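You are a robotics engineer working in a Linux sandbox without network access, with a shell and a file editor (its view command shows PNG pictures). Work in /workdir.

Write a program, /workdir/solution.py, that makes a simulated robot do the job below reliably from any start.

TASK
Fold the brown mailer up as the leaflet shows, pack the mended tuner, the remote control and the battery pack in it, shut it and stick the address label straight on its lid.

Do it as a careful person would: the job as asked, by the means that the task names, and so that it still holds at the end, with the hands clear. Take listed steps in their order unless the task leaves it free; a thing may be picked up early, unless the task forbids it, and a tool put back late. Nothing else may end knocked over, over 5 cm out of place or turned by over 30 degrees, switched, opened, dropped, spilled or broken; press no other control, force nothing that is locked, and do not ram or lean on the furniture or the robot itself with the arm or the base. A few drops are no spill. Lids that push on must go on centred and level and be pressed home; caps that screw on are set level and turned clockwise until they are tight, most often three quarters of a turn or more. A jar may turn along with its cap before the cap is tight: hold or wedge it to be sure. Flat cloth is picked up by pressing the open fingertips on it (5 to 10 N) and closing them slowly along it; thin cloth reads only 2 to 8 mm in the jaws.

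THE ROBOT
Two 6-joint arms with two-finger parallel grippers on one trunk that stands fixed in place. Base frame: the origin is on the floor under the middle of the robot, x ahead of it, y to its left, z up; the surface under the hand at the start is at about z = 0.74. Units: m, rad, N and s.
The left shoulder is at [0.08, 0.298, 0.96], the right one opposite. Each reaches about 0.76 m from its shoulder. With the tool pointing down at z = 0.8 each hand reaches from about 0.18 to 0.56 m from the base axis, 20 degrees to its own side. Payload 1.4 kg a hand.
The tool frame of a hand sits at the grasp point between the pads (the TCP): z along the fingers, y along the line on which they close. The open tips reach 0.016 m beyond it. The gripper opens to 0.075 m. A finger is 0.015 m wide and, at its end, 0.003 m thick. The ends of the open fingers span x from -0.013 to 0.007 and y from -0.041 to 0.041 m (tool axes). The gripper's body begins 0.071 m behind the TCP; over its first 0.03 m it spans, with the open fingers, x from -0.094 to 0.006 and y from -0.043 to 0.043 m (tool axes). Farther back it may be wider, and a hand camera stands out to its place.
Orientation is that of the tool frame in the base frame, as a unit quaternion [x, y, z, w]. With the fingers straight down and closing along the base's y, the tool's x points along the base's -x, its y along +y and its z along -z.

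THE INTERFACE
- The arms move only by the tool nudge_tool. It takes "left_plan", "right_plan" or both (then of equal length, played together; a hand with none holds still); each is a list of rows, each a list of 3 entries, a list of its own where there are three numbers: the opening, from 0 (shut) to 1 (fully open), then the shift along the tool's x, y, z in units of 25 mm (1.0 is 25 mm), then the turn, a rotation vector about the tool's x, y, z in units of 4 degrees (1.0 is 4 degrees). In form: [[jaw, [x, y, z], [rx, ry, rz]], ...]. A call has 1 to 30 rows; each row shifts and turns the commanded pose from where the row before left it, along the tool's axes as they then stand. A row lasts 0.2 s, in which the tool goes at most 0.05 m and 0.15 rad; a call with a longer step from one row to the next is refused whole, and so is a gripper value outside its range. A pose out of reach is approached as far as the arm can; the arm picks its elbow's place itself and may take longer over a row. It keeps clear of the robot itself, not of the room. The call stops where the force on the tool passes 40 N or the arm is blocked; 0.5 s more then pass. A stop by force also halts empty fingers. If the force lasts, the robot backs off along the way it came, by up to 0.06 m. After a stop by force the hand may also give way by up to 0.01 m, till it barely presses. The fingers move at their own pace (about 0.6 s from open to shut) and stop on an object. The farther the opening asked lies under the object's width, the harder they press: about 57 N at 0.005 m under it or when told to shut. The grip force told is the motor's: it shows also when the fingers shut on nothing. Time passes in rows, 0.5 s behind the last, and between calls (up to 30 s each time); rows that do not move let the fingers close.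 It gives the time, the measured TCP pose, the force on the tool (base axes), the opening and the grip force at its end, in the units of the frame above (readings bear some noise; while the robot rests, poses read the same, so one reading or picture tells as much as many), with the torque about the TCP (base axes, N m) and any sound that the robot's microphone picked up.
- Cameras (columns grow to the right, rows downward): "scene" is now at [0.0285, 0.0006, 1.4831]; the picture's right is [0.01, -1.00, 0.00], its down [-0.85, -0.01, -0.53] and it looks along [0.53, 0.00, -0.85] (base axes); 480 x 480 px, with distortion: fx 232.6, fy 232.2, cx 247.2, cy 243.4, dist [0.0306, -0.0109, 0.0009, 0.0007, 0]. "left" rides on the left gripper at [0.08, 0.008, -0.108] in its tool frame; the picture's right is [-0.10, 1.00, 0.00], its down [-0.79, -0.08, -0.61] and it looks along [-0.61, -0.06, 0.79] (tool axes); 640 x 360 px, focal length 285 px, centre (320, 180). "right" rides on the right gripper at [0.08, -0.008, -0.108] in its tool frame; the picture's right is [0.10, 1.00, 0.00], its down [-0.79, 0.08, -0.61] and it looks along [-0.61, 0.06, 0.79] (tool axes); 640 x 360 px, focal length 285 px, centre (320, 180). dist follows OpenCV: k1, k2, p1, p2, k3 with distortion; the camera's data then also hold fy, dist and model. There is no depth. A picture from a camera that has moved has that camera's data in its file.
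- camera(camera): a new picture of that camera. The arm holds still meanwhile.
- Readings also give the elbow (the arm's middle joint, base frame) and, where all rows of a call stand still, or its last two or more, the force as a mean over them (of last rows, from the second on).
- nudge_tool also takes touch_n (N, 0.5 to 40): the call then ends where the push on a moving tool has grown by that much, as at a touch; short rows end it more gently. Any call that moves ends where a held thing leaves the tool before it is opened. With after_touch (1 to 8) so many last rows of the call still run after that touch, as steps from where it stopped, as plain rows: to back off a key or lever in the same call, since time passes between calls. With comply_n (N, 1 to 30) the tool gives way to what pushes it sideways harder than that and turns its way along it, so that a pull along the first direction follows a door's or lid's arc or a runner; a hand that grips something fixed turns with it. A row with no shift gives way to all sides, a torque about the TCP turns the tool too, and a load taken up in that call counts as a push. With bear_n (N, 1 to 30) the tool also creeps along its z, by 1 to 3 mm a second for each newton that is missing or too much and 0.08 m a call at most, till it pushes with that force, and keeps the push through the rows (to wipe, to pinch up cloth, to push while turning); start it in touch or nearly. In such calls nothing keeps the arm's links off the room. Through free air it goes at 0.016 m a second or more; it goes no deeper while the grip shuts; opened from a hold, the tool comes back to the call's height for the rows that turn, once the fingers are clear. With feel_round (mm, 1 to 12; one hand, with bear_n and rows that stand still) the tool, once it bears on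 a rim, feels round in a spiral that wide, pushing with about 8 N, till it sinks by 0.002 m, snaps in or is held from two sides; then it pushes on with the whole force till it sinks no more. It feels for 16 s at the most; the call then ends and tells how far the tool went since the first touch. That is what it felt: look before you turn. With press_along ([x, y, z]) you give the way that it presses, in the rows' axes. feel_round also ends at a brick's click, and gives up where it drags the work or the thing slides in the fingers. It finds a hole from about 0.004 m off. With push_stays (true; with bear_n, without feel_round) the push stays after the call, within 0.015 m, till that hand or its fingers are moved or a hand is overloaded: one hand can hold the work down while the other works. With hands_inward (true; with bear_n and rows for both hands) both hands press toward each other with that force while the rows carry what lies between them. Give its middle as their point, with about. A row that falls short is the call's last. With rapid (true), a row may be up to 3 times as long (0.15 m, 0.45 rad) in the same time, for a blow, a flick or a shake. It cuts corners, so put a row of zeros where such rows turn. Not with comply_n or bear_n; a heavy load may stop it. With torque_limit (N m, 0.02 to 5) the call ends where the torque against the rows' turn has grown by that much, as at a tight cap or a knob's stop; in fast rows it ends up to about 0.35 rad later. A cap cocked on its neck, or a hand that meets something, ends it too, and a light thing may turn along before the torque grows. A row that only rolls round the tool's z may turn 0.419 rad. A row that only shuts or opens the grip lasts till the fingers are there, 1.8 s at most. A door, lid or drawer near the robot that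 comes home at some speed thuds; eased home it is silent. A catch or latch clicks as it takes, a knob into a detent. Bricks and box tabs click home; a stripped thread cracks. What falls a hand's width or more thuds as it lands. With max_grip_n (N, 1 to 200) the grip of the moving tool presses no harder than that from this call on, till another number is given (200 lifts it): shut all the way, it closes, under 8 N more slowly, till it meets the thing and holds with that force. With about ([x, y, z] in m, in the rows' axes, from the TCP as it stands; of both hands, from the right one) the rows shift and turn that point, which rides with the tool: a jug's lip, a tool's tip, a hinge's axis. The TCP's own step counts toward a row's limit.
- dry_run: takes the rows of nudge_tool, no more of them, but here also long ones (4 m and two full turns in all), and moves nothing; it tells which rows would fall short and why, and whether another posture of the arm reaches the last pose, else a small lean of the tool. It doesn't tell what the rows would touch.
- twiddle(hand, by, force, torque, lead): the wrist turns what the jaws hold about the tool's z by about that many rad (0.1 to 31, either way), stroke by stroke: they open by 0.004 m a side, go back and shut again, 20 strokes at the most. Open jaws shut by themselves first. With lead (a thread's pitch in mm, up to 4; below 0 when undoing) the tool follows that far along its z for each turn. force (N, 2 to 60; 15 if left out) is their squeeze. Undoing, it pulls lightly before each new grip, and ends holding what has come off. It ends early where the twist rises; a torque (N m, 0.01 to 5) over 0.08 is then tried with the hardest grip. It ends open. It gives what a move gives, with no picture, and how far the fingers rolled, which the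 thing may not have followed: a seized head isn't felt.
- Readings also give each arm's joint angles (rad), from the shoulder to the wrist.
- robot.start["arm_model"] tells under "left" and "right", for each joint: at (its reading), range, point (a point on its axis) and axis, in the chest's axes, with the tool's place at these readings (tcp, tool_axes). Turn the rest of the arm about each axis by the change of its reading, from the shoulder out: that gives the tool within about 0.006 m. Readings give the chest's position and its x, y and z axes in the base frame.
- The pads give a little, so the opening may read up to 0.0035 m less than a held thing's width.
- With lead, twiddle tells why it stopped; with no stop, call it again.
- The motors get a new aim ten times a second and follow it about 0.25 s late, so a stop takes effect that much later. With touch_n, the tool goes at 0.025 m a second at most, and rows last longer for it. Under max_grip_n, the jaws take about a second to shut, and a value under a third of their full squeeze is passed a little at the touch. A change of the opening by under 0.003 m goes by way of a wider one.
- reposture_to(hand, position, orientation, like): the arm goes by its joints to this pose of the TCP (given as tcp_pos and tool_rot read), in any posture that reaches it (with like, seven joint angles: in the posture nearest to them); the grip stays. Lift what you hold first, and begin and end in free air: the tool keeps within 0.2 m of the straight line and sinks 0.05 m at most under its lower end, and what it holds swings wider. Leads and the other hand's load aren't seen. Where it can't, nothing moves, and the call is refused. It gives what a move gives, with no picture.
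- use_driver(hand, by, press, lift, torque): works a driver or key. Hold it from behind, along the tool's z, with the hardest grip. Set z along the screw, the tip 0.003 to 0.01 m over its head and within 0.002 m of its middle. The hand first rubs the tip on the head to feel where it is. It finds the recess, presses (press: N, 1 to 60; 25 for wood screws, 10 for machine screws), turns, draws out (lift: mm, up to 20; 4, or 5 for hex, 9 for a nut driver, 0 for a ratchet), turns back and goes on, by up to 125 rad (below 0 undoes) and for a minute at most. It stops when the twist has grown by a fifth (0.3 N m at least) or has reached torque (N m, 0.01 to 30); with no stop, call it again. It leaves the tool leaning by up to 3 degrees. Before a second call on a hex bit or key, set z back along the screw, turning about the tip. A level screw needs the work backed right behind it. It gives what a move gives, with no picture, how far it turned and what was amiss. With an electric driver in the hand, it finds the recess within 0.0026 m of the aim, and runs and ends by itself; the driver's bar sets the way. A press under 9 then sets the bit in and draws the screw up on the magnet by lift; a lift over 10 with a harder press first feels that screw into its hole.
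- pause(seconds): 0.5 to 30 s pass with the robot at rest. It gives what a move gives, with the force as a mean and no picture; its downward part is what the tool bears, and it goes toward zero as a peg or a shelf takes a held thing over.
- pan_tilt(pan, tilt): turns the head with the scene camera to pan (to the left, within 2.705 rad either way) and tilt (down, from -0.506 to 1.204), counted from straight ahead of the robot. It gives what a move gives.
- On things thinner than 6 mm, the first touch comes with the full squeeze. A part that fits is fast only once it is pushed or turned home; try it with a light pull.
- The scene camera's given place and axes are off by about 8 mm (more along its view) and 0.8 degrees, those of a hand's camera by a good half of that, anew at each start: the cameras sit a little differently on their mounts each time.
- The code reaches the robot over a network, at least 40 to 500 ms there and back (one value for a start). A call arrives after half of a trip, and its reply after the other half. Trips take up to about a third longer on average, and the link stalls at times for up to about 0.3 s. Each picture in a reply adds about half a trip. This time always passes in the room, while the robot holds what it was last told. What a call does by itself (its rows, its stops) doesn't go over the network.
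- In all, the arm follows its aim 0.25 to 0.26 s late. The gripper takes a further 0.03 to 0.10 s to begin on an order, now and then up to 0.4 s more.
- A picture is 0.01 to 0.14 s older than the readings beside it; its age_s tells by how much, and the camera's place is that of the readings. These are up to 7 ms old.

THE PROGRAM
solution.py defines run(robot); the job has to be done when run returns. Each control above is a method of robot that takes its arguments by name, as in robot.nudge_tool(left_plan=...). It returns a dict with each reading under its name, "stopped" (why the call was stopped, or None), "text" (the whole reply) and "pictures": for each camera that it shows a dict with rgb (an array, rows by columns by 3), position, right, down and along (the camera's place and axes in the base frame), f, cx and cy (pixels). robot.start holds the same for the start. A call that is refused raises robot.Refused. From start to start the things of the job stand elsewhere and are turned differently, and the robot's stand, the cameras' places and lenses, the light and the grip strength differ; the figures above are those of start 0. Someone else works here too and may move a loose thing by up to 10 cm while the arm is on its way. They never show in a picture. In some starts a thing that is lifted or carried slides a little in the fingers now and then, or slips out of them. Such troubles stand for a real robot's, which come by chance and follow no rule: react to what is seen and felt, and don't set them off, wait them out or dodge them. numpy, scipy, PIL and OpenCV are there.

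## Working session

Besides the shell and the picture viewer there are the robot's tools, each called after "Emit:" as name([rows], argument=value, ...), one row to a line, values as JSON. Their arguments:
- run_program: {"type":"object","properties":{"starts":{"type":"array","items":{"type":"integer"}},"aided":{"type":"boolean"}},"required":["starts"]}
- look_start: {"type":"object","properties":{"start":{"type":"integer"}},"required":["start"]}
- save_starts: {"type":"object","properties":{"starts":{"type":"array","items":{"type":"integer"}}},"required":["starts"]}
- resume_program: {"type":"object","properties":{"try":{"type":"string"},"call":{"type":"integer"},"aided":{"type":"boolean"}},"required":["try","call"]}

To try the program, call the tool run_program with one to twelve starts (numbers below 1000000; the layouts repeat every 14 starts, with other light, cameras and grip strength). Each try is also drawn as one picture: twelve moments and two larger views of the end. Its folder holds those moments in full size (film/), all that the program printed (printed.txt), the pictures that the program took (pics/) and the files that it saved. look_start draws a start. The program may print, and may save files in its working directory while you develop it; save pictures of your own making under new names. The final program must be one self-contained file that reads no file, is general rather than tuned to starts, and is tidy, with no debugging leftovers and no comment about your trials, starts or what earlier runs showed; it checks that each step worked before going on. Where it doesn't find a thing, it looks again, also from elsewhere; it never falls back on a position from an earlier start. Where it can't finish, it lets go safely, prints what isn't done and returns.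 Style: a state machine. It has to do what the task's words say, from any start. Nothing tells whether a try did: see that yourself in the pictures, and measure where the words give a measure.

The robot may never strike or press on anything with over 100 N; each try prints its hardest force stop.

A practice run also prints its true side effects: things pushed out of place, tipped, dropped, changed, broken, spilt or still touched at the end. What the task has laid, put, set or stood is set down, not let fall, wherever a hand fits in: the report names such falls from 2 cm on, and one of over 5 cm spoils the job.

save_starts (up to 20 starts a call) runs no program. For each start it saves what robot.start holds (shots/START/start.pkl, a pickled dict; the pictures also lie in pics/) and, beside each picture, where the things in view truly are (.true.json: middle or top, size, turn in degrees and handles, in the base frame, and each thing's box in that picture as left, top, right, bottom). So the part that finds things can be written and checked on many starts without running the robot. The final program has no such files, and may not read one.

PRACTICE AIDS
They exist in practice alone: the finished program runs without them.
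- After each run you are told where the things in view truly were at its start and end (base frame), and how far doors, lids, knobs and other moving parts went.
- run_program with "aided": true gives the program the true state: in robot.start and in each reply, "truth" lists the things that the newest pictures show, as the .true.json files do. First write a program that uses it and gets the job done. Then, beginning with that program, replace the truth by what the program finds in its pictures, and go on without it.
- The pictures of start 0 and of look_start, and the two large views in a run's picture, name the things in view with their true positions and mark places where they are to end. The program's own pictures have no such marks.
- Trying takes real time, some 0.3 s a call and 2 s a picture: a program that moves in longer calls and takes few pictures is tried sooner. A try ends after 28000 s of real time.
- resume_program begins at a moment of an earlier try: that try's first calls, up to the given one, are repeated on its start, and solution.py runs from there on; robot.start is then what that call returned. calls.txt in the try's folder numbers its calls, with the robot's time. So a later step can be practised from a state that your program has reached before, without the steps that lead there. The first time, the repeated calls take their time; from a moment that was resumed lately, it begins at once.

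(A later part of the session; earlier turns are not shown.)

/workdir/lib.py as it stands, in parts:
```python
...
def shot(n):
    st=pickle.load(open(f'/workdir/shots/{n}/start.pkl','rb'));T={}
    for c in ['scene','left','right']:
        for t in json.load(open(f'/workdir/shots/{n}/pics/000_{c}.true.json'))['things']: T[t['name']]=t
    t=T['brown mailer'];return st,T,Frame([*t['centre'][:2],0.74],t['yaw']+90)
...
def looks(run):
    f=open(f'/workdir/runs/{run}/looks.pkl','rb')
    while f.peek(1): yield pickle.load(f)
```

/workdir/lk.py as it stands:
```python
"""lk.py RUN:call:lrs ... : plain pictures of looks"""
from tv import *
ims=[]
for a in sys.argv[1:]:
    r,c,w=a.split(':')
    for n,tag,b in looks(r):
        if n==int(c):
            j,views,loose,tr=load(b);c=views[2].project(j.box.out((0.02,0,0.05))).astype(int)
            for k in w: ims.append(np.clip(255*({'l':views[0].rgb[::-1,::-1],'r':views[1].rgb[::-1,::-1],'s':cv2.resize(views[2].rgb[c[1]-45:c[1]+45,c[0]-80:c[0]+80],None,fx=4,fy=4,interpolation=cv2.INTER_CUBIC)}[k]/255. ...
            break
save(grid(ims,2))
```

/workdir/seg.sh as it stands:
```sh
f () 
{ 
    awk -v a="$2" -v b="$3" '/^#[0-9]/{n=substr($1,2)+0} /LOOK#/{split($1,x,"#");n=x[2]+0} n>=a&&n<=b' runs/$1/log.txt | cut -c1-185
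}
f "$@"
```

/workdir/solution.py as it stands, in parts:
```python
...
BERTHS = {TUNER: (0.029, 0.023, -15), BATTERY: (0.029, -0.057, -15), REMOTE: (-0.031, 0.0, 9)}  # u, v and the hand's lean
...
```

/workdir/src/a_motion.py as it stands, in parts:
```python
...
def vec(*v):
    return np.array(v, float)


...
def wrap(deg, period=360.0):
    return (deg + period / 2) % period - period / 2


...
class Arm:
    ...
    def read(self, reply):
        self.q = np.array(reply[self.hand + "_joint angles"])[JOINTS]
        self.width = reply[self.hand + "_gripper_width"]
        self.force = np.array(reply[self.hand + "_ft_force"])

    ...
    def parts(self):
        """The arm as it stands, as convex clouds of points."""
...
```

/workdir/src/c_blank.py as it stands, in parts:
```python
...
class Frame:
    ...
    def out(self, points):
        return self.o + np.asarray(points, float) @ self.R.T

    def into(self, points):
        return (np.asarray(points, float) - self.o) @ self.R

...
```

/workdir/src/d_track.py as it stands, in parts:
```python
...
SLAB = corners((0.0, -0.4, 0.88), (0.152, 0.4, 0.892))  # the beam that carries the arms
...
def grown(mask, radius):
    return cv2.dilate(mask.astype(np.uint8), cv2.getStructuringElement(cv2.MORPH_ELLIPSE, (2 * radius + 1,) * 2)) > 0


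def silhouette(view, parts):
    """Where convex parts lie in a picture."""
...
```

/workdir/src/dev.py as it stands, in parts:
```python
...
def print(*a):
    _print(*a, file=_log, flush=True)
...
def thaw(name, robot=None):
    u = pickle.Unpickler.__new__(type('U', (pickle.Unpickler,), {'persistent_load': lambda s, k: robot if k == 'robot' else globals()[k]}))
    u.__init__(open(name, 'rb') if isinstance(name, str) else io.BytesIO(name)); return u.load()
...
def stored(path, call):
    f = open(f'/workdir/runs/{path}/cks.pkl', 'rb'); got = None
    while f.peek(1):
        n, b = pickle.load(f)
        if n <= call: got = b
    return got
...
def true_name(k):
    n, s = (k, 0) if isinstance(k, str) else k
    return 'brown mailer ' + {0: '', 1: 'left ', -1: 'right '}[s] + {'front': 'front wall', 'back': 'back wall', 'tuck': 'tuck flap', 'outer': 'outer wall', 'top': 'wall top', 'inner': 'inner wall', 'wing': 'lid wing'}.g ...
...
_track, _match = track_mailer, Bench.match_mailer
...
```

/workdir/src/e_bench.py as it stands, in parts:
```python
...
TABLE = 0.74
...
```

```bash
cd /workdir; grep -E '^PLAN' runs/102_start43/log.txt | cut -c1-100; bash seg.sh 102_start43 513 707 | grep -E '^## |FIND|LOOK|!!' | cut -c1-140 | tail -22;  bash seg.sh 102_start43 692 712 | cut -c1-150
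```

```text
PLAN [0.36 0.03] [array([ 0.1, -0.6,  0.9,  4. ,  0.8,  0.7]), array([-0.4, -0.3,  0.7,  4.8, -1.4, 
PLAN remote control [0.44 0.33] -10 (0, 20) -> [0.5  0.34] 5 1s
PLAN mended tuner [0.29 0.27] -14 (0, 10) -> [0.35 0.34] 8 1s
PLAN battery pack [0.69 0.23] -65 (90, 35) -> [0.5  0.16] -18 1s
   !! miss right 4 [  5  50  49  82  46 -85]
   LOOK#644 bend_lid_wings+16 q0.42 0.5s mv(-2,2,-1) err(1,0,-0.3) Lid=-2/-6 T=-6/0 lw=-0/-1 rw=-1/-1
## bend_tuck call 653 t 1055 12:47:49
   !! miss left 7 [  5  48  39  82  29 -75]
   LOOK#659 bend_tuck+3 q0.43 0.7s mv(-10,1,0) err(-1,1,0.5) Lid=-1/1 T=-6/-1 lw=64/62 rw=60/62
   !! miss left 6 [ 12  51  42  73  29 -67]
   !! miss left 3 [ 20  23 151 -82  50 -90]
   !! miss left 7 [ 20  23 151 -82  49 -93]
   !! miss left 2 [ 17   6 127 -16  43 -72]
## lower_lid call 666 t 1080 12:48:23
   LOOK#671 lower_lid+8 q0.39 0.4s mv(-5,-1,1) err(-4,-0,-0.1) Lid=2/2 T=44
## tuck_in call 676 t 1100 12:48:59
   LOOK#681 tuck_in+13 q0.41 0.5s mv(-13,2,-3) err(-3,0,0.4) Lid=50/48 lw=88/88
   !! miss right 12 [ 18  34 156 -82  34 -86]
   !! miss right 12 [ 17  35 156 -82  33 -87]
   !! miss right 11 [  0  38 159 -82  18 -96]
## press_lid call 689 t 1123 12:49:44
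   !! miss right 4 [ 32   2 118  31  84 -16]
   LOOK#696 press_lid+5 q0.31 1.8s mv(6,-3,-5) err(2,1,0.5) B=81 Lid=100/59 T=83/58 rw=90/103
## finish_lid call 696 t 1136 12:50:16
## turn_parcel call 696 t 1136 12:50:16
   LOOK#701 drag+13 q0.23 1.5s mv(6,-0,0) err(8,0,0.8) Lid=94/59 T=84/58 rw=90/103
#692 press_lid+3: (410,-4)y-6 Lid=59 | le(-1,0,-3)F(0,-1,-2) re(0,-4,-1)F(-2,-2,-2)
   LOOK#696 press_lid+5 q0.31 1.8s mv(6,-3,-5) err(2,1,0.5) B=81 Lid=100/59 T=83/58 rw=90/103
## finish_lid call 696 t 1136 12:50:16
## turn_parcel call 696 t 1136 12:50:16
#697 drag+12: (410,-4)y-6  | le(1,0,-4)F(-3,2,-1) re(1,-2,-2)F(-3,-2,0)
   LOOK#701 drag+13 q0.23 1.5s mv(6,-0,0) err(8,0,0.8) Lid=94/59 T=84/58 rw=90/103
#702 drag+14: (410,-4)y-6 Lid=81 | le(-2,-1,-2)F(0,-1,4) re(-2,-2,1)F(0,0,2)
#703 drag+15: (410,-4)y-6 Lid=89 | le(-2,-2,0)F(1,-2,8) re(-2,-1,1)F(0,1,6)
#704 drag+16: (441,-58)y13 B=87 Lid=94 T=50 | le(5,0,0)F(-3,5,4) re(-2,-3,-1)F(-5,-1,5)
#705 catch_up+6: (441,-58)y13  | le(4,-1,0)F(-2,4,5) re(-1,-3,-1)F(-5,0,5)
#706 catch_up+6: (441,-58)y13  | le(4,0,0)F(-1,3,4) re(-1,-3,-1)F(-6,-1,5)
#707 drag+18: (440,-58)y13 Lid=62 T=52 | le(2,2,-1)F(0,0,-3) re(0,0,1)F(0,0,-2)
   LOOK#711 drag+20 q0.13 1.5s mv(-10,-3,3) err(-1,-10,12.5) Lid=93/62 T=86/52 rw=90/103
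turn_parcel: the mailer does not look as it should
## FAILED turn_parcel
## give_up call 714 t 1157 12:50:54
```

```bash
cd /workdir; bash seg.sh 102_start43 671 692 | cut -c1-150; sed -n 75,151p src/j_lid.py; python3 lk.py 102_start43:696:lrs
```

```text
   LOOK#671 lower_lid+8 q0.39 0.4s mv(-5,-1,1) err(-4,-0,-0.1) Lid=2/2 T=44
#672 lower_lid+11: (435,-1)y2  | le(1,0,0)F(4,2,0) re(-1,-3,-6)F(6,-2,-1)
#673 lower_lid+12: (433,0)y1 Lid=2 lw=126 rw=123 | le(-2,-2,-2)F(3,2,-3) re(-2,0,-3)F(6,-4,-1)
#674 lower_lid+14: (410,0)y1 Lid=50 lt=82 lw=133 rw=130 | le(-11,-5,-2)F(0,2,5) re(-11,5,-2)F(0,-3,3)
#675 lower_lid+15: (411,0)y1 ri=96 rw=172 | re(-11,3,-2)F(-2,-4,-1)w5.5
#676 lower_lid+18: (408,0)y-1 Lid=48 rt=83 lw=88 | le(1,1,-1)F(0,-2,-3) re(-5,1,-2)F(3,1,-1)w5.5
## tuck_in call 676 t 1100 12:48:59
#677 tuck_in+12: (409,0)y-1 B=89 | le(0,1,1)F(-2,1,0)
   LOOK#681 tuck_in+13 q0.41 0.5s mv(-13,2,-3) err(-3,0,0.4) Lid=50/48 lw=88/88
#682 tuck_in+16: (408,-6)y-6  | le(-4,-2,-2)F(-6,3,-1) re(2,-6,-2)F(3,-1,-3)w5.5
#683 tuck_in+17: (408,-6)y-6 T=48 | le(1,-1,1)F(4,-3,1) re(2,-7,-3)F(3,0,-3)w5.5
#684 tuck_in+18: (408,-6)y-6 B=90 T=85 | le(1,0,-1)F(1,-2,2) re(1,-5,-3)F(4,0,-4)w5.5
#685 tuck_in+19: (407,-6)y-6 Lid=53 T=122 | le(2,0,5)F(1,-1,1) re(-1,-5,-4)F(2,-2,4)w5.5
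   !! miss right 12 [ 18  34 156 -82  34 -86]
#686 tuck_in+20: (409,-7)y-5 Lid=64 T=117 | le(3,-2,4)F(1,1,6) re(4,-6,0)F(3,-1,1)w5.5
   !! miss right 12 [ 17  35 156 -82  33 -87]
#687 tuck_in+21: (409,-7)y-5 Lid=67 T=115 rw=155 | re(1,-6,-2)F(0,1,2)
   !! miss right 11 [  0  38 159 -82  18 -96]
#688 tuck_in+22: (410,-7)y-5 rw=108 | re(-3,0,-5)F(1,0,2)
#689 tuck_in+23: (410,-7)y-5 Lid=76 T=72 rw=103 | le(-7,7,-11)F(-2,2,2)
## press_lid call 689 t 1123 12:49:44
#690 press_lid+1: (411,-6)y-6 F=25 Lid=89 T=58 | le(1,-1,-2)F(1,0,10)
#691 press_lid+2: (410,-6)y-5 Lid=72 | le(4,-2,0)F(0,-1,-2)
   !! miss right 4 [ 32   2 118  31  84 -16]
#692 press_lid+3: (410,-4)y-6 Lid=59 | le(-1,0,-3)F(0,-1,-2) re(0,-4,-1)F(-2,-2,-2)
        self.move(cups(self.folds["lid"], 0.165, behind=0.03))
        self.locate("lid", "tuck")
        require(self.folds["tuck"] > 22, "the tuck flap does not stay bent")
        lid = self.folds["lid"]
        self.move(cups(lid, 0.13, behind=0.03))
        self.move(cups(lid, 0.1, behind=0.03, inward=1), cups(lid, 0.082, behind=0.02, inward=2), cups(lid + 2, 0.07, behind=0.002, inward=3), speed=0.04)
        self.folds["back"] = 89
        self.move(*[cups(deg, 0.069, inward=3, closing=1.4) for deg in np.linspace(min(lid + 10, 50), 50, 4)], speed=0.04)
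        self.move({right: self.cup(right, 50, 0.066, 0.004, -0.004, 3, 1.4)}, speed=0.02, rest=4, max_grip_n=60)
        require(holds(right, (0.004, 0.012)), "the lid and its wing are not between the fingers")
        self.box = Frame(self.box.out((-0.012, 0, 0)), self.box.yaw)
        self.move({left: self.cup(left, 50, 0.1), right: self.cup(right, 50, 0.066, 0.004, -0.004).but(push=-1.5 * Z)}, {left: self.cup(left, 50, 0.15)}, speed=0.05)
        self.folds.update({"lid": 50, LEFT_WING: 86, RIGHT_WING: 172})
        return "tuck_in"

    def tuck_in(self):
        """The left fingers, astride the lid's front crease, fold the flap under and lead it in behind the front wall."""
        left, right = self.both

        def ridge(lid, tuck, on_flap, on_lid, load=0.0, flap_gap=0.0, lid_gap=0.0, down=0.0):
            folds = {"back": 90, "lid": lid, "tuck": tuck}
            a, b = folded("tuck", folds, (0.262 + on_flap, -0.02, -0.001 - flap_gap)), folded("lid", folds, (0.262 - on_lid, -0.02, -0.002 - lid_gap))
            force, span = load * 0.2 / on_flap * placement("tuck", folds)[0][:, 2], b - a
            R = rot(Y, -np.degrees(np.arctan2(span[2], span[0]))) @ ori(-90, 35)
            return {left: self.at((a + b) / 2, R, np.linalg.norm(span), force - down * Z),
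                    right: self.cup(right, lid, 0.066, 0.004, -0.004).but(push=-self.box.R @ force * (1, 1, 0.6) - 1.5 * Z)}

        self.move({left: self.at((-0.02, 0.15, 0.18), ori(-90, 60), 0.06)}, speed=0.15)
        self.locate("lid", LEFT_WING)
        require(self.folds["lid"] > 35 and self.folds[LEFT_WING] > 72, "the lid's wings are not between the side walls")
        self.folds["back"] = 89
        self.move(ridge(50, 38, 0.048, 0.015, 0, 0.02, 0.02), speed=0.15)
        self.move(ridge(50, 38, 0.048, 0.015, lid_gap=0.008), speed=0.05)
        self.move(ridge(50, 60, 0.048, 0.02, 0.5, lid_gap=0.008), ridge(50, 80, 0.046, 0.025, 0.9, lid_gap=0.008), speed=0.04)
        self.move(ridge(52, 100, 0.042, 0.032, 1.0), ridge(55, 120, 0.038, 0.035, 0.4), speed=0.04)
        self.move(ridge(68, 112, 0.038, 0.035, down=2), speed=0.04)
        self.move({right: self.cup(right, 68, 0.068, 0.016)}, rest=3)
        self.move({right: self.cup(right, 68, 0.14, 0.016)}, speed=0.06)
        self.move({left: ridge(69, 96, 0.03, 0.035)[left].but(jaw=0.058, push=-3 * Z)}, rest=3, max_grip_n=200)
        self.folds.update({"lid": 69, "tuck": 95, RIGHT_WING: 90})
        return "press_lid"

    def on_lid(self, deg, down=0.0, above=0.0):
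        return {self.left: self.at(folded("lid", {"back": 90, "lid": deg}, (0.227, 0, -0.003)) + above * Z, ori(-90, 35), 0.06, -down * Z, 1)}

    def press_lid(self):
        self.move(self.on_lid(80, 3), self.on_lid(90, 4), self.on_lid(90, 9), speed=0.03)
        self.move(self.on_lid(90), self.on_lid(90, above=0.03), speed=0.04)
        self.move({arm: self.at((-0.04, arm.side * 0.12, 0.16), ori(-arm.side * 50, 25), JAW_MAX) for arm in self.both})
        self.folds.update(SHUT)
        self.locate("lid")
        require(self.is_shut(), "the lid does not stay shut")
        return "finish_lid"

    def is_shut(self):
        return self.folds["back"] + self.folds["lid"] > 174

    def finish_lid(self):
        self.fast |= SHUT
        return "turn_parcel"

    def return_to_lid(self):
        self.move(self.on_lid(self.folds["lid"], above=0.05), speed=0.18)
        self.move(self.on_lid(self.folds["lid"]), speed=0.04)
        return "press_lid"

    def lift_lid(self):
        """A lid that has come down with its flap outside is lifted by the flap."""
        def under_flap(lid, v, gap):
            return {self.left: self.at(folded("tuck", {**self.folds, "lid": lid}, (0.305, v, CARD + gap)), ori(-90, 70))}

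        lid = self.folds["lid"]
        self.move(under_flap(lid, 0.15, 0.012))
        self.move(under_flap(lid, 0.06, 0.012), under_flap(lid, 0.06, 0.003), under_flap(35, 0.06, 0.003), speed=0.05)
        self.move(under_flap(42, 0.16, 0.012))
        self.folds["lid"] = 44
        return "assess"
```

View /workdir/v/a.png

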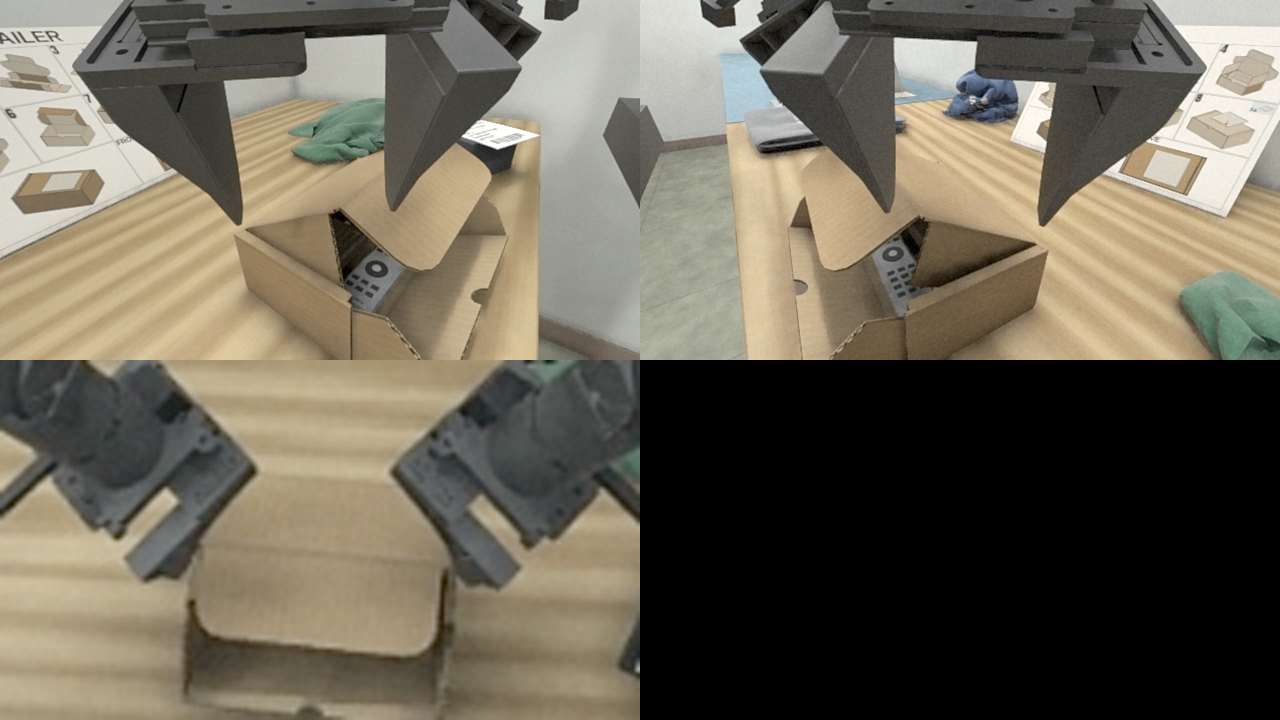

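```bash
cd /workdir; bash seg.sh 102_start43 255 445 | grep -E ' F=| lt=| rt=|click|^## ' | grep -v LOOK | cut -c1-140; for s in 44 45 46 47 49 50 51 52 53 55; do echo -n "$s: "; awk '/^## square_back/{p=1} /^## pack/{exit} p&&!/LOOK/' runs/102_start$s/log.txt | grep -oE '^#[0-9]+ [a-z_]+\+[0-9]+: [^|]* F=[0-9]+' | awk '{printf "%s%s ", substr($2,1,6) substr($2,index($2,"+")), $NF}'; echo; done
```

```text
## square_back_wall call 268 t 458 12:32:26
#283 square_back_wall+19: (365,56)y-9 F=53 lw=-3 | le(-4,0,-2)F(-5,-1,1)
## raise_side call 299 t 499 12:33:46
#306 fold_ear+10: (419,27)y-12 F=39 lfe=152 | le(-10,1,-4)F(0,1,2)
#325 raise_side+21: (418,29)y-12 F=46 | le(-1,0,1)F(-4,-2,1)
#332 raise_side+25: (395,20)y-17 rfe=102 rbe=89 lo=32 lt=8 li=4 ro=0 | le(1,4,3)F(1,6,3) re(0,-15,-6)F(0,-8,11)w2.5
#337 raise_side+32: (395,20)y-17 lfe=91 lo=91 lt=6 | le(-3,-3,5)F(2,4,-1)
## roll_side call 338 t 552 12:35:39
#344 roll_side+18: (396,21)y-17 lfe=104 lbe=115 lo=92 lt=56 li=16 | le(-5,4,-4)F(3,3,1)
#349 roll_side+21: (396,21)y-17 lfe=93 rfe=100 lbe=102 lo=91 lt=52 li=70 | le(-2,1,2)F(-1,1,4)
#353 roll_side+22: (396,23)y-17 lfe=90 rfe=102 lbe=90 lt=68 li=112 | le(-3,4,3)F(1,0,2)w11.0
#354 roll_side+23: (396,23)y-17 lt=66 li=114 | le(-3,2,3)F(0,1,3)w8.9
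## latch_side call 354 t 576 12:36:33
#355 latch_side+10: (396,23)y-17 lt=64 | le(-3,2,3)F(2,0,2)w11.4
#360 latch_side+12: (396,23)y-17 lt=62 li=116 | le(-11,0,-7)F(2,-2,-1)w11.2
#361 latch_side+13: (398,23)y-18 rfe=98 lt=69 li=109 | le(-11,-2,3)F(-3,0,20)w11.2
#362 clicks_under+1: (398,23)y-18 lo=90 | le(-13,-1,1)F(-5,-1,24)w12.2
#363 clicks_under+2: (398,23)y-18 lt=70 | le(-13,-1,1)F(-5,0,24)w8.6
   !! heard: click, click
#364 clicks_under+3: (398,23)y-18 lt=80 li=99 | le(-13,-2,0)F(-4,-2,24)w12.3
#367 leave_wall+2: (398,23)y-18 B=84 rfe=92 rbe=63 lt=83 li=96 | re(0,0,-1)F(2,-1,-2)
## finish_side call 371 t 603 12:37:19
## change_sides call 371 t 603 12:37:19
## raise_side call 385 t 618 12:37:46
#399 raise_side+21: (429,109)y1 F=36 Lid=-7 | re(-3,-1,-1)F(0,1,-3)
#406 raise_side+25: (426,118)y-1 ro=37 rt=2 ri=1 | le(-10,8,-8)F(-2,5,12)w8.7 re(6,-5,6)F(3,-4,3)
#411 raise_side+32: (426,118)y-1 ro=90 rt=0 | re(5,2,8)F(0,-1,-2)
## roll_side call 412 t 655 12:39:06
#418 roll_side+18: (426,117)y0 rbe=109 ro=92 rt=62 ri=12 | re(1,-5,-4)F(0,-2,-1)
#423 roll_side+21: (426,117)y0 rbe=91 ro=90 rt=82 ri=43 | re(-1,-2,-2)F(-2,-3,2)
#424 roll_side+22: (426,118)y0 rfe=90 rt=69 ri=111 | re(0,-2,10)F(0,4,6)w9.1
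## latch_side call 425 t 675 12:39:54
#433 clicks_under+1: (428,117)y1 rt=70 | re(-15,1,1)F(-3,-1,21)w13.5
#434 clicks_under+2: (428,117)y1 ri=109 | re(-15,0,0)F(-4,-1,20)w8.7
   !! heard: click, click
#435 clicks_under+3: (428,117)y1 rt=83 ri=96 | re(-16,1,-1)F(-3,0,19)w12.5
#437 let_go+3: (428,117)y1 rt=86 ri=94 | le(3,-1,3)F(0,0,1)
## finish_side call 442 t 703 12:40:48
## turn_tray call 442 t 703 12:40:48
44: square+7:F=92 square+19:F=91 slide++8:F=86 leave_+2:F=85 
45: let_go+3:F=89 leave_+2:F=85 
46: square+18:F=88 let_go+3:F=87 leave_+2:F=85 
47: slide++8:F=86 leave_+2:F=85 
49: square+11:F=89 slide++8:F=83 roll_s+21:F=84 
50: square+10:F=91 square+25:F=90 leave_+2:F=85 
51: square+7:F=91 square+16:F=90 slide++8:F=87 square+25:F=86 
52: square+11:F=86 square+25:F=85 
53: square+25:F=89 leave_+2:F=85 
55: square+16:F=89 slide++8:F=88 leave_+2:F=85 
```

```bash
cd /workdir; bash seg.sh 102_start43 215 300 | grep -v 'fold_ear+[78]' | cut -c1-150; grep -E 'square_back_wall\+(18|19|20)' runs/102_start{44,47,51,52}/log.txt | cut -c18-150
```

```text
#215 raise_front_wall+28: (442,31)y-18 t9 F=36 | le(5,2,3)F(-3,-1,0)w2.3
#216 raise_front_wall+33: (442,31)y-18 t5 F=88 B=85 | le(-12,1,-13)F(-6,-4,2)w2.3
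#217 raise_front_wall+35: (449,39)y-15 t5 B=69 Lid=-5 rw=1 | re(2,2,0)F(-3,0,0)
#218 raise_front_wall+36: (450,38)y-15 t5  | re(-2,-2,-2)F(4,-1,-1)
   LOOK#222 raise_front_wall+38 q0.38 0.6s mv(-8,18,-1) err(0,0,1.2) F=94/87 B=67/69
#223 slide+8: (456,25)y2 t9 F=80 B=66 | le(7,1,2)F(5,-1,-1)w2.1
   LOOK#227 slide_home+6 q0.26 2.2s mv(22,-6,4) err(6,-1,4.2) Lid=-15 rw=5
#228 slide+8: (433,31)y-2 t10  | le(7,1,0)F(3,-2,-1)w2.1
   LOOK#232 slide_home+6 q0.32 1.6s mv(1,1,-2) err(8,-0,2.1) 
#233 bear_on+2: (421,41)y-2 t5 F=87 B=65 | le(-6,10,-13)F(0,-1,3)w2.1
#234 bear_on+3: (414,50)y-1 F=92 lo=0 | le(-7,9,-12)F(1,-2,9)w2.1
## hold_right_ears call 234 t 407 12:30:43
#240 fold_ear+9: (414,50)y-1  | re(1,-1,-2)F(-2,-2,1)
#241 fold_ear+10: (417,54)y0 rfe=172 | re(3,-4,-4)F(2,-2,3)
#242 fold_ear+11: (416,54)y-1 rfe=116 | re(-4,0,0)F(2,1,-3)
   LOOK#246 fold_ear+13 q0.36 0.4s mv(2,2,1) err(-0,-2,1.1) rfe=118/116
#252 fold_ear+9: (417,55)y0 rbe=3 | re(1,-7,-5)F(5,-2,-3)
#253 fold_ear+10: (416,54)y0 Lid=-6 rbe=122 | re(5,-2,2)F(-2,-3,3)
#254 fold_ear+11: (416,54)y0 rbe=63 | re(-2,2,-1)F(-3,0,2)
   LOOK#258 fold_ear+13 q0.37 0.4s mv(-0,1,0) err(-0,-1,0.0) rbe=64/63
#259 hold_right_ears+5: (416,54)y0  | re(-1,-1,-1)F(-2,-3,0)
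   LOOK#263 hold_right_ears+6 q0.35 0.5s mv(2,1,-0) err(2,-0,-0.4) B=66/64
#264 hold_right_ears+7: (416,54)y0  | re(-3,1,-2)F(-1,0,2)
#265 hold_right_ears+8: (416,54)y0 rfe=102 rbe=85 | re(3,-2,1)F(-1,-3,2)w10.1
#266 hold_right_ears+9: (416,54)y0  | re(6,0,4)F(3,0,9)w10.3
#267 hold_right_ears+10: (413,54)y0 B=64 | le(5,2,1)F(0,-1,-2)
#268 hold_right_ears+11: (412,54)y0  | le(0,1,2)F(0,0,-2)
## square_back_wall call 268 t 458 12:32:26
#269 square_back_wall+7: (412,54)y0 rbe=84 | le(-2,2,-4)F(-5,-2,-1)
   LOOK#273 square_back_wall+8 q0.42 0.6s mv(-7,1,1) err(-1,0,0.2) F=93/92 B=64/64
#274 square_back_wall+10: (412,54)y0  | le(-1,0,-5)F(-4,-1,1)
#275 square_back_wall+11: (384,59)y-5 B=83 Lid=-2 rfe=92 rbe=78 lw=6 rw=-2 | le(-3,-1,-5)F(5,1,-2)w6.1 re(-6,-4,-6)F(-2,-1,9)w9.3
   LOOK#279 square_back_wall+13 q0.39 0.5s mv(-23,2,-3) err(4,-2,2.0) B=83/83 lw=0/6
#280 square_back_wall+15: (381,58)y-3 rbe=79 lw=9 | le(-1,-1,-4)F(5,2,-3)w6.1
#281 square_back_wall+16: (380,57)y-3 rbe=88 lw=7 | re(-5,0,-5)F(-2,-1,9)w2.3
#282 square_back_wall+18: (366,56)y-9 rbe=86 lw=3 | le(-1,0,2)F(1,1,-1) re(-4,-6,-6)F(5,2,4)w2.1
#283 square_back_wall+19: (365,56)y-9 F=53 lw=-3 | le(-4,0,-2)F(-5,-1,1)
#284 square_back_wall+20: (365,56)y-9 lw=-1 | le(-1,2,0)F(-3,-1,1)
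   LOOK#288 square_back_wall+22 q0.42 0.6s mv(-22,-4,-5) err(1,-2,1.3) F=89 B=82/83
#289 slide+8: (429,38)y-1 t1 rbe=88 | re(-3,2,-2)F(-4,-2,2)w2.1
   LOOK#293 slide_home+6 q0.37 0.5s mv(-9,9,3) err(2,1,0.7) 
#294 slide+8: (436,30)y-5  | re(-6,3,-2)F(1,3,-2)w2.1
   LOOK#298 slide_home+6 q0.35 0.4s mv(-1,1,-1) err(2,1,0.9) 
#299 square_back_wall+25: (420,30)y-11 rbe=85 | re(-2,-6,-6)F(5,1,4)w2.1
## raise_side call 299 t 499 12:33:46
log.txt:#210 square_back_wall+18: (425,-24)y4 t1 rfe=89 lw=4 | le(0,-1,-2)F(2,0,-2) re(-4,-3,-2)F(6,0,7)w2.6
log.txt:#211 square_back_wall+19: (427,-25)y3 F=91 lw=-9 | le(-7,-5,-6)F(-5,-1,0)
log.txt:#212 square_back_wall+20: (426,-24)y3 lw=-1 | le(-1,-1,-1)F(0,0,-3)
log.txt:#278 square_back_wall+18: (443,-45)y1 lw=4 | le(-1,1,-3)F(5,0,-1) re(1,-3,-2)F(5,-1,15)w2.2
log.txt:#279 square_back_wall+19: (443,-45)y1 lw=-6 | le(-4,-1,-4)F(-5,-1,1)
log.txt:#280 square_back_wall+20: (443,-45)y1 lw=4 | le(-3,1,-2)F(-4,0,-1)
log.txt:#203 square_back_wall+18: (442,108)y9 lw=2 | le(-1,-2,0)F(3,0,-2) re(-2,-6,-3)F(6,1,6)w2.2
log.txt:#204 square_back_wall+19: (442,108)y9 Lid=-7 lw=-6 | le(-3,-2,-1)F(-4,1,0)
log.txt:#205 square_back_wall+20: (442,108)y9 lw=-2 | le(-2,-2,-2)F(-4,0,1)
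log.txt:#242 square_back_wall+18: (439,57)y11 t1  | le(0,0,-1)F(4,0,-1) re(-1,2,0)F(5,3,7)w2.2
log.txt:#243 square_back_wall+19: (439,57)y11 t1 lw=-4 | le(-4,-1,-4)F(-6,-2,1)
log.txt:#244 square_back_wall+20: (438,57)y11 t1 lw=-1 | le(-3,0,-3)F(4,1,-2)
```

```bash
cd /workdir; cat > st.py <<'E'
"""st.py RUN keys tag... : box pose and latest truth angles at the first line with each tag"""
import sys,re,glob
keys=sys.argv[2].split(','); tags=sys.argv[3:]
for d in sorted(glob.glob(f'/workdir/runs/{sys.argv[1]}_*')):
    cur={};out={}
    for l in open(d+'/log.txt'):
        m=re.match(r'#(\d+) (\S+): (\(.*?\)y\S+(?: t\d+)?)(.*)\|(.*)',l)
        if not m: continue
        cur.update(re.findall(r'(\w+)=(-?\d+)',m[4]))
        for t in tags:
            if m[2]==t.rstrip('!') and t not in out: out[t]=m[3]+' '+','.join(cur.get(k,'.') for k in keys)+(m[5] if t.endswith('!') else '')
    print(d.split('start')[1],' | '.join(f"{out.get(t,'-'):30s}" for t in tags))
E
python3 st.py 102 F,B,Lid,lw square_back_wall+10 square_back_wall+11 square_back_wall+18 square_back_wall+25
cat > tf.py <<'E'
from lib import *
import glob,lib
def unpack(b):
    j,views,loose,T=thaw(b)
    for v in views:
        v.rgb=cv2.imdecode(v.rgb,1); grey = v.rgb[..., 0] < 1.5 * v.rgb[..., 2] + 10
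        v.robot = grown(silhouette(v, [SLAB] + j.left.parts() + j.right.parts()), 8 if hasattr(v,'arm') else 3) & grey
    return j,views,T
if __name__=='__main__':
  tag,reach=sys.argv[2],eval(sys.argv[3]); alt=eval(sys.argv[4]) if len(sys.argv)>4 else None
  for d in sorted(glob.glob(f'/workdir/runs/{sys.argv[1]}*')):
    for n,t,b in looks(d.split('/')[-1]):
        if not re.match(tag,t): continue
        j,views,T=unpack(b); s=''
        for g in [j.folds]+([{**j.folds,**alt}] if alt else []):
            B,f,q=lib._track(views,j.box,g,reach)
            s+=f' | q{q:.3f} '+' '.join(f"{f[k]:.0f}" for k in reach)
        print(d[-10:],n,'true',[T.get(true_name(k),{}).get('now') for k in reach],s)
E
python3 tf.py 102 'square_back_wall\+22' "{'front':45,'back':12}" "{'front':53}"; python3 tf.py 102 'press_lid' "{'lid':18,'back':6}" "{'lid':60,'tuck':58}"
```

```text
43 (412,54)y0 92,64,-6,-3         | (384,59)y-5 92,83,-2,6         | (366,56)y-9 92,83,-2,3         | (420,30)y-11 53,83,-2,-1      
44 (431,-23)y4 92,63,-10,-4       | (430,-23)y4 92,88,-10,6        | (425,-24)y4 t1 92,92,-10,4     | (437,-25)y-1 t1 86,90,-10,-1  
45 (442,-38)y2 90,64,-5,-3        | (439,-37)y3 90,88,-5,4         | (438,-37)y3 t1 90,90,-5,3      | (444,-45)y-4 t1 90,90,-9,0    
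46 (439,4)y6 90,61,-11,-3         | (437,5)y7 90,88,-11,4          | (433,4)y7 88,90,-11,2          | (435,7)y1 t1 88,90,-11,-3     
47 (442,-44)y2 90,64,-4,-4        | (441,-44)y2 90,89,-4,5         | (443,-45)y1 90,89,-4,4         | (438,-43)y-2 t1 86,89,-4,4    
48 (440,108)y8 90,62,-12,-3       | (437,109)y10 87,85,-11,4       | (439,106)y8 87,88,-9,3         | (447,107)y-2 t2 71,88,-15,-4  
49 (423,-12)y-1 90,64,-0,-3       | (421,-11)y0 89,89,-0,3         | (417,-13)y2 t1 89,91,-0,-2     | (429,-8)y-1 t2 83,91,-0,-3    
50 (438,-21)y0 91,60,-9,-3        | (434,-19)y2 91,89,-9,5         | (437,-21)y0 91,89,-9,3         | (434,-22)y-3 90,89,-9,3       
51 (444,110)y10 91,62,-5,-2       | (442,110)y11 91,88,-5,4        | (442,108)y9 90,90,-3,2         | (440,115)y-2 t1 86,90,-7,-2   
52 (442,56)y10 90,62,-12,-3       | (441,56)y10 86,87,-9,4         | (439,57)y11 t1 86,87,-9,4      | (440,57)y-4 t1 85,87,-9,-1    
53 (442,-24)y2 91,64,-8,-4        | (440,-23)y3 91,88,-8,6         | (440,-23)y4 91,88,-8,3         | (440,-31)y-3 t1 89,88,-11,2   
55 (445,53)y6 90,65,-9,-3         | (442,54)y7 90,89,-9,4          | (444,54)y6 t1 89,89,-9,3       | (442,51)y-2 t1 88,89,-9,-3    
02_start43 288 true [None, 83.1]  | q0.451 71 82 | q0.419 34 82
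02_start44 216 true [90.8, 91.4]  | q0.428 95 88 | q0.432 95 88
02_start45 230 true [91.5, 90.5]  | q0.492 91 89 | q0.490 91 89
02_start46 245 true [88.3, 90.1]  | q0.472 89 88 | q0.470 89 88
02_start47 284 true [91.1, 89.4]  | q0.453 92 87 | q0.448 92 87
02_start48 272 true [87.8, 89.3]  | q0.330 89 86 | q0.326 91 86
02_start49 233 true [88.6, 91.3]  | q0.404 89 88 | q0.392 92 87
02_start50 269 true [90.1, 89.2]  | q0.453 93 87 | q0.453 93 87
02_start51 209 true [89.7, 90.5]  | q0.431 92 88 | q0.425 89 88
02_start52 248 true [86.4, 87.1]  | q0.406 87 87 | q0.399 85 87
02_start53 241 true [90.3, 88.8]  | q0.436 92 87 | q0.429 91 88
02_start55 226 true [89.3, 89.3]  | q0.476 90 88 | q0.479 90 88
02_start43 696 true [58.8, None]  | q0.311 100 81 | q0.371 73 83
02_start44 563 true [92.5, 89.7]  | q0.431 101 82 | q0.391 63 82
02_start45 556 true [91.1, 91.0]  | q0.416 99 85 | q0.385 62 82
02_start46 559 true [91.1, None]  | q0.451 99 84 | q0.398 64 81
02_start47 617 true [85.2, 89.6]  | q0.505 88 89 | q0.349 53 86
02_start49 570 true [91.1, 91.0]  | q0.456 94 88 | q0.339 54 86
02_start50 597 true [91.1, 91.0]  | q0.421 99 85 | q0.354 65 80
02_start51 537 true [91.1, 91.0]  | q0.430 96 85 | q0.352 53 88
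02_start52 567 true [91.1, 91.0]  | q0.422 93 87 | q0.315 54 88
02_start53 612 true [91.1, 91.0]  | q0.411 94 87 | q0.318 52 87
02_start55 567 true [91.1, 91.0]  | q0.430 94 86 | q0.343 54 88
```

```bash
cd /workdir; cat > gd.py <<'E'
from lib import *
import glob
for d in sorted(glob.glob(f'/workdir/runs/{sys.argv[1]}*')):
    m=re.search(r'## bend_lid_wings call (\d+)',open(d+'/log.txt').read())
    if not m: continue
    j,T,n=thaw(stored(d.split('/')[-1],int(m[1]))); t=T['brown mailer']; B=Frame([*t['centre'][:2],TABLE],t['yaw']+90)
    print(d[-7:],*[f"{g.name[:3]}{tuple((B.into(vec(*T[g.name]['centre']))*1e3).round().astype(int).tolist())} y{wrap(T[g.name]['yaw']-t['yaw']):.0f} t{T[g.name]['tilt']}" for g in BERTHS],sep='  ')
E
python3 gd.py 102; python3 gd.py 099; bash seg.sh 102_start47 606 617 | cut -c1-150
```

```text
start43  men(30, 13, 12) y0 t0  bat(30, -53, 11) y89 t0  rem(-28, 3, 11) y-90 t0
start44  men(31, 29, 12) y-180 t0  bat(28, -50, 11) y89 t0  rem(-33, -1, 11) y-90 t0
start45  men(33, 10, 12) y-1 t0  bat(22, -53, 11) y88 t0  rem(-32, -6, 11) y-90 t0
start46  men(26, 11, 12) y-2 t0  bat(26, -54, 11) y88 t0  rem(-33, 4, 11) y-90 t0
start47  men(31, 23, 12) y-2 t0  bat(26, -51, 11) y-92 t0  rem(-30, 0, 11) y-91 t0
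start49  men(32, 24, 12) y1 t0  bat(27, -52, 11) y-91 t0  rem(-31, 4, 11) y-89 t0
start50  men(30, 31, 12) y-180 t0  bat(27, -52, 11) y91 t0  rem(-30, 4, 11) y-89 t0
start51  men(32, 25, 12) y-1 t0  bat(27, -49, 11) y-92 t0  rem(-33, 1, 11) y-91 t0
start52  men(30, 14, 12) y-1 t0  bat(30, -55, 11) y-91 t0  rem(-30, 4, 11) y90 t0
start53  men(35, 12, 12) y0 t0  bat(23, -49, 17) y-90 t40  rem(-31, -6, 11) y-90 t0
start55  men(32, 22, 12) y0 t0  bat(25, -53, 11) y-93 t0  rem(-31, 2, 11) y-91 t0
start33  men(30, 25, 12) y-1 t0  bat(28, -52, 11) y-92 t0  rem(-32, 4, 11) y-90 t0
start35  men(34, 28, 12) y0 t0  bat(26, -48, 11) y-92 t0  rem(-32, 4, 11) y-89 t0
start36  men(35, 26, 12) y-180 t0  bat(28, -55, 11) y90 t0  rem(-27, -2, 11) y-90 t0
start38  men(33, 14, 12) y3 t0  bat(26, -57, 11) y-90 t0  rem(-31, 3, 11) y90 t0
#606 tuck_in+19: (399,-4)y-5 Lid=55 T=122 | le(-1,-2,3)F(-1,-1,1) re(-4,-3,-4)F(1,-3,4)w5.9
   !! miss right 6 [ 17  40 151 -82  32 -87]
#607 tuck_in+20: (400,-5)y-5 Lid=68 T=118 | le(0,-3,3)F(0,1,6) re(-1,-4,-3)F(2,-1,1)w5.9
   !! miss right 7 [ 16  40 151 -82  31 -88]
#608 tuck_in+21: (400,-5)y-5 Lid=69 rw=156 | re(-3,-3,-4)F(1,1,3)
   !! miss right 6 [  1  42 154 -82  17 -94]
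#609 tuck_in+22: (401,-6)y-5 Lid=70 T=116 rw=117 | re(-7,-1,-7)F(0,2,1)
#610 tuck_in+23: (400,-5)y-6 Lid=73 T=98 rw=103 | le(-1,3,-6)F(-3,1,2)
## press_lid call 610 t 881 12:45:37
#611 press_lid+1: (399,-5)y-6 Lid=85 T=92 | le(10,-8,6)F(0,1,16)
#612 press_lid+2: (398,-4)y-6  | le(-3,-1,-2)F(0,1,-2)
#613 press_lid+3: (398,-4)y-6  | le(-2,1,-3)F(0,0,-3) re(0,-1,-1)F(-3,-2,-1)
   LOOK#617 press_lid+5 q0.51 0.5s mv(-2,-9,-5) err(2,-1,-0.3) Lid=87/85 T=86/92 rw=90/103
## finish_lid call 617 t 894 12:45:51
## turn_parcel call 617 t 894 12:45:51
```

```bash
cd /workdir; python3 - <<'E'
from lib import *
for n in (4,5,6,9):
    st,T,B=shot(n); print(n,[T[k].get('size') for k in ('mended tuner','remote control','battery pack','brown mailer')])
for c in (580,617):
    j,T,n=thaw(stored('102_start47',c)); t=T['brown mailer']; B=Frame([*t['centre'][:2],TABLE],t['yaw']+90)
    print(c,*[f"{g.name[:3]}{(B.into(vec(*T[g.name]['centre']))*1e3).round()} y{wrap(T[g.name]['yaw']-t['yaw']):.0f} t{T[g.name]['tilt']}" for g in BERTHS],sep='  ')
E
grep -E '^## (check_inside|bend_lid|lower|tuck)' runs/102_start47/log.txt; grep -n 'camera' runs/102_start47/calls.txt | awk -F: '$1>545 && $1<565' | cut -c1-100; python3 lk.py 102_start47:602:lr 102_start47:617:lr
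```

```text
4 [[0.099, 0.054, 0.018], [0.04, 0.132, 0.016], [0.054, 0.026, 0.016], [0.206, 0.128, 0.003]]
5 [[0.099, 0.054, 0.018], [0.04, 0.132, 0.016], [0.054, 0.026, 0.016], [0.206, 0.128, 0.003]]
6 [[0.099, 0.054, 0.018], [0.04, 0.132, 0.016], [0.054, 0.026, 0.016], [0.206, 0.128, 0.003]]
9 [[0.099, 0.054, 0.018], [0.04, 0.132, 0.016], [0.054, 0.026, 0.016], [0.206, 0.128, 0.003]]
580  men[32. 23. 12.] y-2 t0  bat[ 27. -52.  11.] y-92 t0  rem[-30.  -1.  11.] y-91 t0
617  men[18. 24. 12.] y17 t0  bat[ 36. -44.  11.] y-82 t0  rem[-36.  -8.  11.] y-85 t0
## check_inside call 486 t 679 12:40:35
## check_inside call 510 t 716 12:41:20
## check_inside call 534 t 752 12:42:07
## bend_lid_wings call 539 t 760 12:42:17
## lower_lid call 586 t 843 12:44:39
## tuck_in call 597 t 861 12:45:04
556:556 781.8 s camera
557:557 782.0 s camera
558:558 782.1 s camera
562:562 791.1 s camera
563:563 791.3 s camera
564:564 791.4 s camera
```

View /workdir/v/a.png

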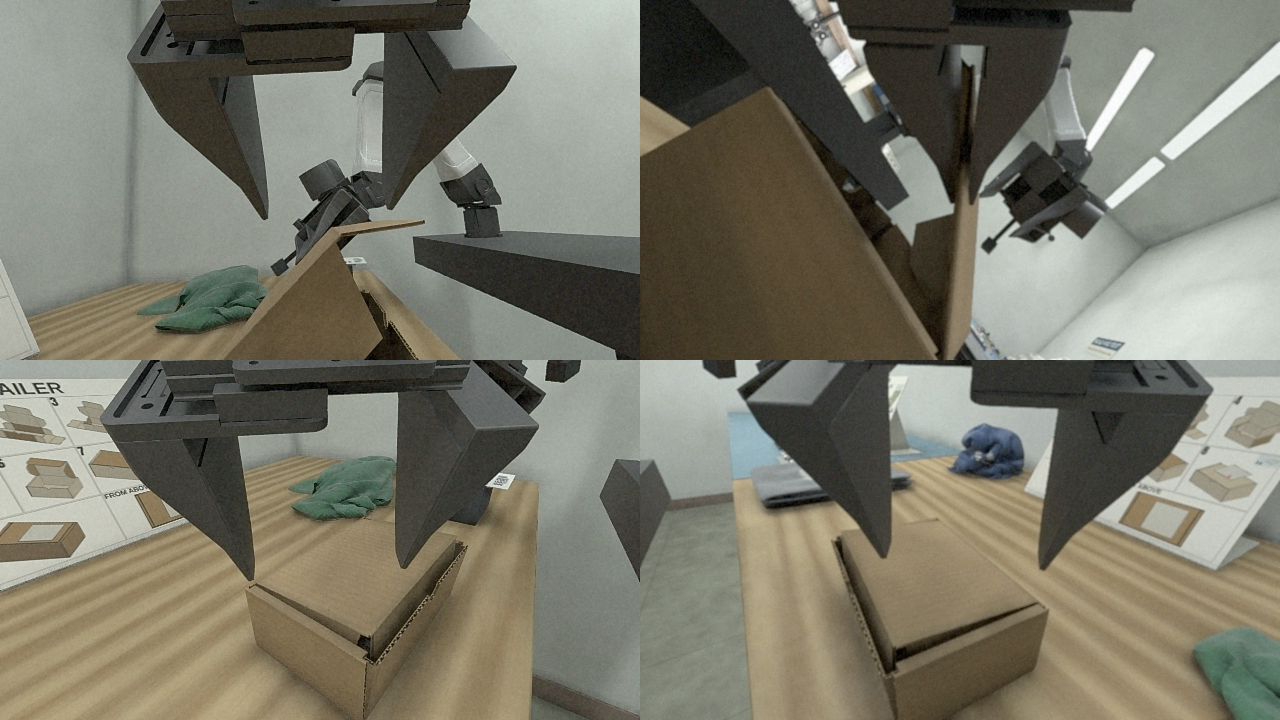

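```bash
cd /workdir; cat > gm.py <<'E'
from lib import *
import glob
for d in [d for a in sys.argv[1:] for d in sorted(glob.glob(f'/workdir/runs/{a}*'))]:
    m=re.search(r'## bend_lid_wings call (\d+)',open(d+'/log.txt').read())
    if not m: continue
    last=None;out=''
    for n,tag,b in looks(d.split('/')[-1]):
        if n<int(m[1]): continue
        T=thaw(b)[3]
        if 'brown mailer' not in T: continue
        t=T['brown mailer']; B=Frame([*t['centre'][:2],TABLE],t['yaw']+90)
        now={g.name[:3]:np.r_[(B.into(vec(*T[g.name]['centre']))*1e3).round()[:2],wrap(T[g.name]['yaw']-t['yaw'])] for g in BERTHS if g.name in T}
        last=last or {}
        for k,v in now.items():
            if k in last and np.abs(wrap(v-last[k])).max()>3: out+=f'\n   {n} {tag} {k} {last[k]}->{v}'
            last[k]=v
    print(d[-11:],out)
E
python3 gm.py 102 099;  bash seg.sh 102_start47 572 602 | cut -c1-150
```

```text
102_start43 
102_start44 
   563 press_lid+5 rem [-35.  -1. -90.]->[-39.  -2. -91.]
102_start45 
102_start46 
   559 press_lid+5 rem [-36.   3. -91.]->[-40.   1. -90.]
102_start47 
   592 lower_lid+8 men [32. 23. -2.]->[16. 16. 11.]
   592 lower_lid+8 rem [-30.  -1. -91.]->[-34.  -8. -83.]
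102_start49 
102_start50 
   597 press_lid+5 rem [-33.   2. -90.]->[-37.   3. -90.]
102_start51 
102_start52 
102_start53 
   612 press_lid+5 rem [-34.  -7. -90.]->[-38.  -8. -91.]
102_start55 
099_start33 
   534 lower_lid+8 men [29. 24. -1.]->[14. 21.  9.]
   534 lower_lid+8 rem [-32.   5. -90.]->[-36.   1. -85.]
099_start35 
   559 press_lid+5 rem [-32.   2. -90.]->[-36.   2. -90.]
099_start36 
099_start38 
#572 bend_lid_wings+26: (440,1)y-1  | le(0,-1,-1)F(0,0,-3) re(0,0,0)F(-3,-1,0)
#573 bend_lid_wings+27: (440,1)y-1  | le(-2,-1,-2)F(3,-1,-1) re(-1,0,1)F(3,2,0)
## bend_tuck call 573 t 819 12:43:58
   !! miss left 26 [  4  58  24  82  27 -56]
#574 bend_tuck+2: (440,1)y-1 Lid=1 | le(11,-9,-27)F(3,0,1) re(-1,0,-3)F(-3,2,0)
   LOOK#579 bend_tuck+3 q0.45 0.6s mv(-8,-1,-0) err(0,-0,0.5) Lid=-0/1 T=-20/-1 lw=62/63 rw=59/62
   !! miss left 26 [ 10  64  24  82  25 -52]
#580 bend_tuck+6: (440,1)y-1  | le(-3,-1,-7)F(0,0,2)
   !! miss left 17 [ 10  64  24  82  25 -52]
#581 bend_tuck+7: (430,-7)y6 t1 Lid=-9 T=-8 | le(-7,0,-15)F(-1,0,0)w2.2
   !! miss left 20 [ 18  33 143 -82  47 -89]
#583 bend_tuck+10: (439,-5)y1 Lid=20 T=75 | le(-6,-1,0)F(0,1,7)w2.2
#584 bend_tuck+11: (430,4)y2 t3 Lid=7 T=38 | le(-1,0,-3)F(-4,1,-1)w2.2
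#585 bend_tuck+12: (430,3)y2 Lid=3 | le(-1,0,-3)F(-4,0,0)
#586 bend_tuck+13: (430,3)y2  | le(-2,0,-5)F(3,-1,1)
## lower_lid call 586 t 843 12:44:39
#587 lower_lid+7: (430,3)y2  | le(-1,0,-6)F(-6,-3,0) re(-1,-2,-3)F(-6,2,0)
   LOOK#592 lower_lid+8 q0.42 0.4s mv(-12,2,3) err(-2,-0,0.5) Lid=3/3 T=41
#593 lower_lid+11: (430,3)y2  | le(2,-2,0)F(3,1,0) re(-4,1,-4)F(6,-2,-1)
#594 lower_lid+12: (429,3)y2 lw=129 rw=126 | le(-2,-2,-3)F(4,3,-2) re(-2,2,-3)F(6,-3,-2)
#595 lower_lid+14: (408,2)y1 Lid=51 lw=135 rw=132 | le(-10,-6,-1)F(2,2,4) re(-13,6,-3)F(0,-1,2)
#596 lower_lid+15: (408,2)y1 rw=172 | re(-12,5,-3)F(-2,-3,0)w5.9
#597 lower_lid+18: (403,2)y0 Lid=49 lw=88 | le(1,-1,-1)F(-1,0,-2) re(-7,3,-3)F(3,0,0)w5.9
## tuck_in call 597 t 861 12:45:04
#598 tuck_in+12: (403,2)y0 B=89 | le(-2,-1,-2)F(-4,-1,-1)
   LOOK#602 tuck_in+13 q0.44 0.5s mv(-14,2,-3) err(-0,1,-0.9) Lid=52/49 lw=84/88
```

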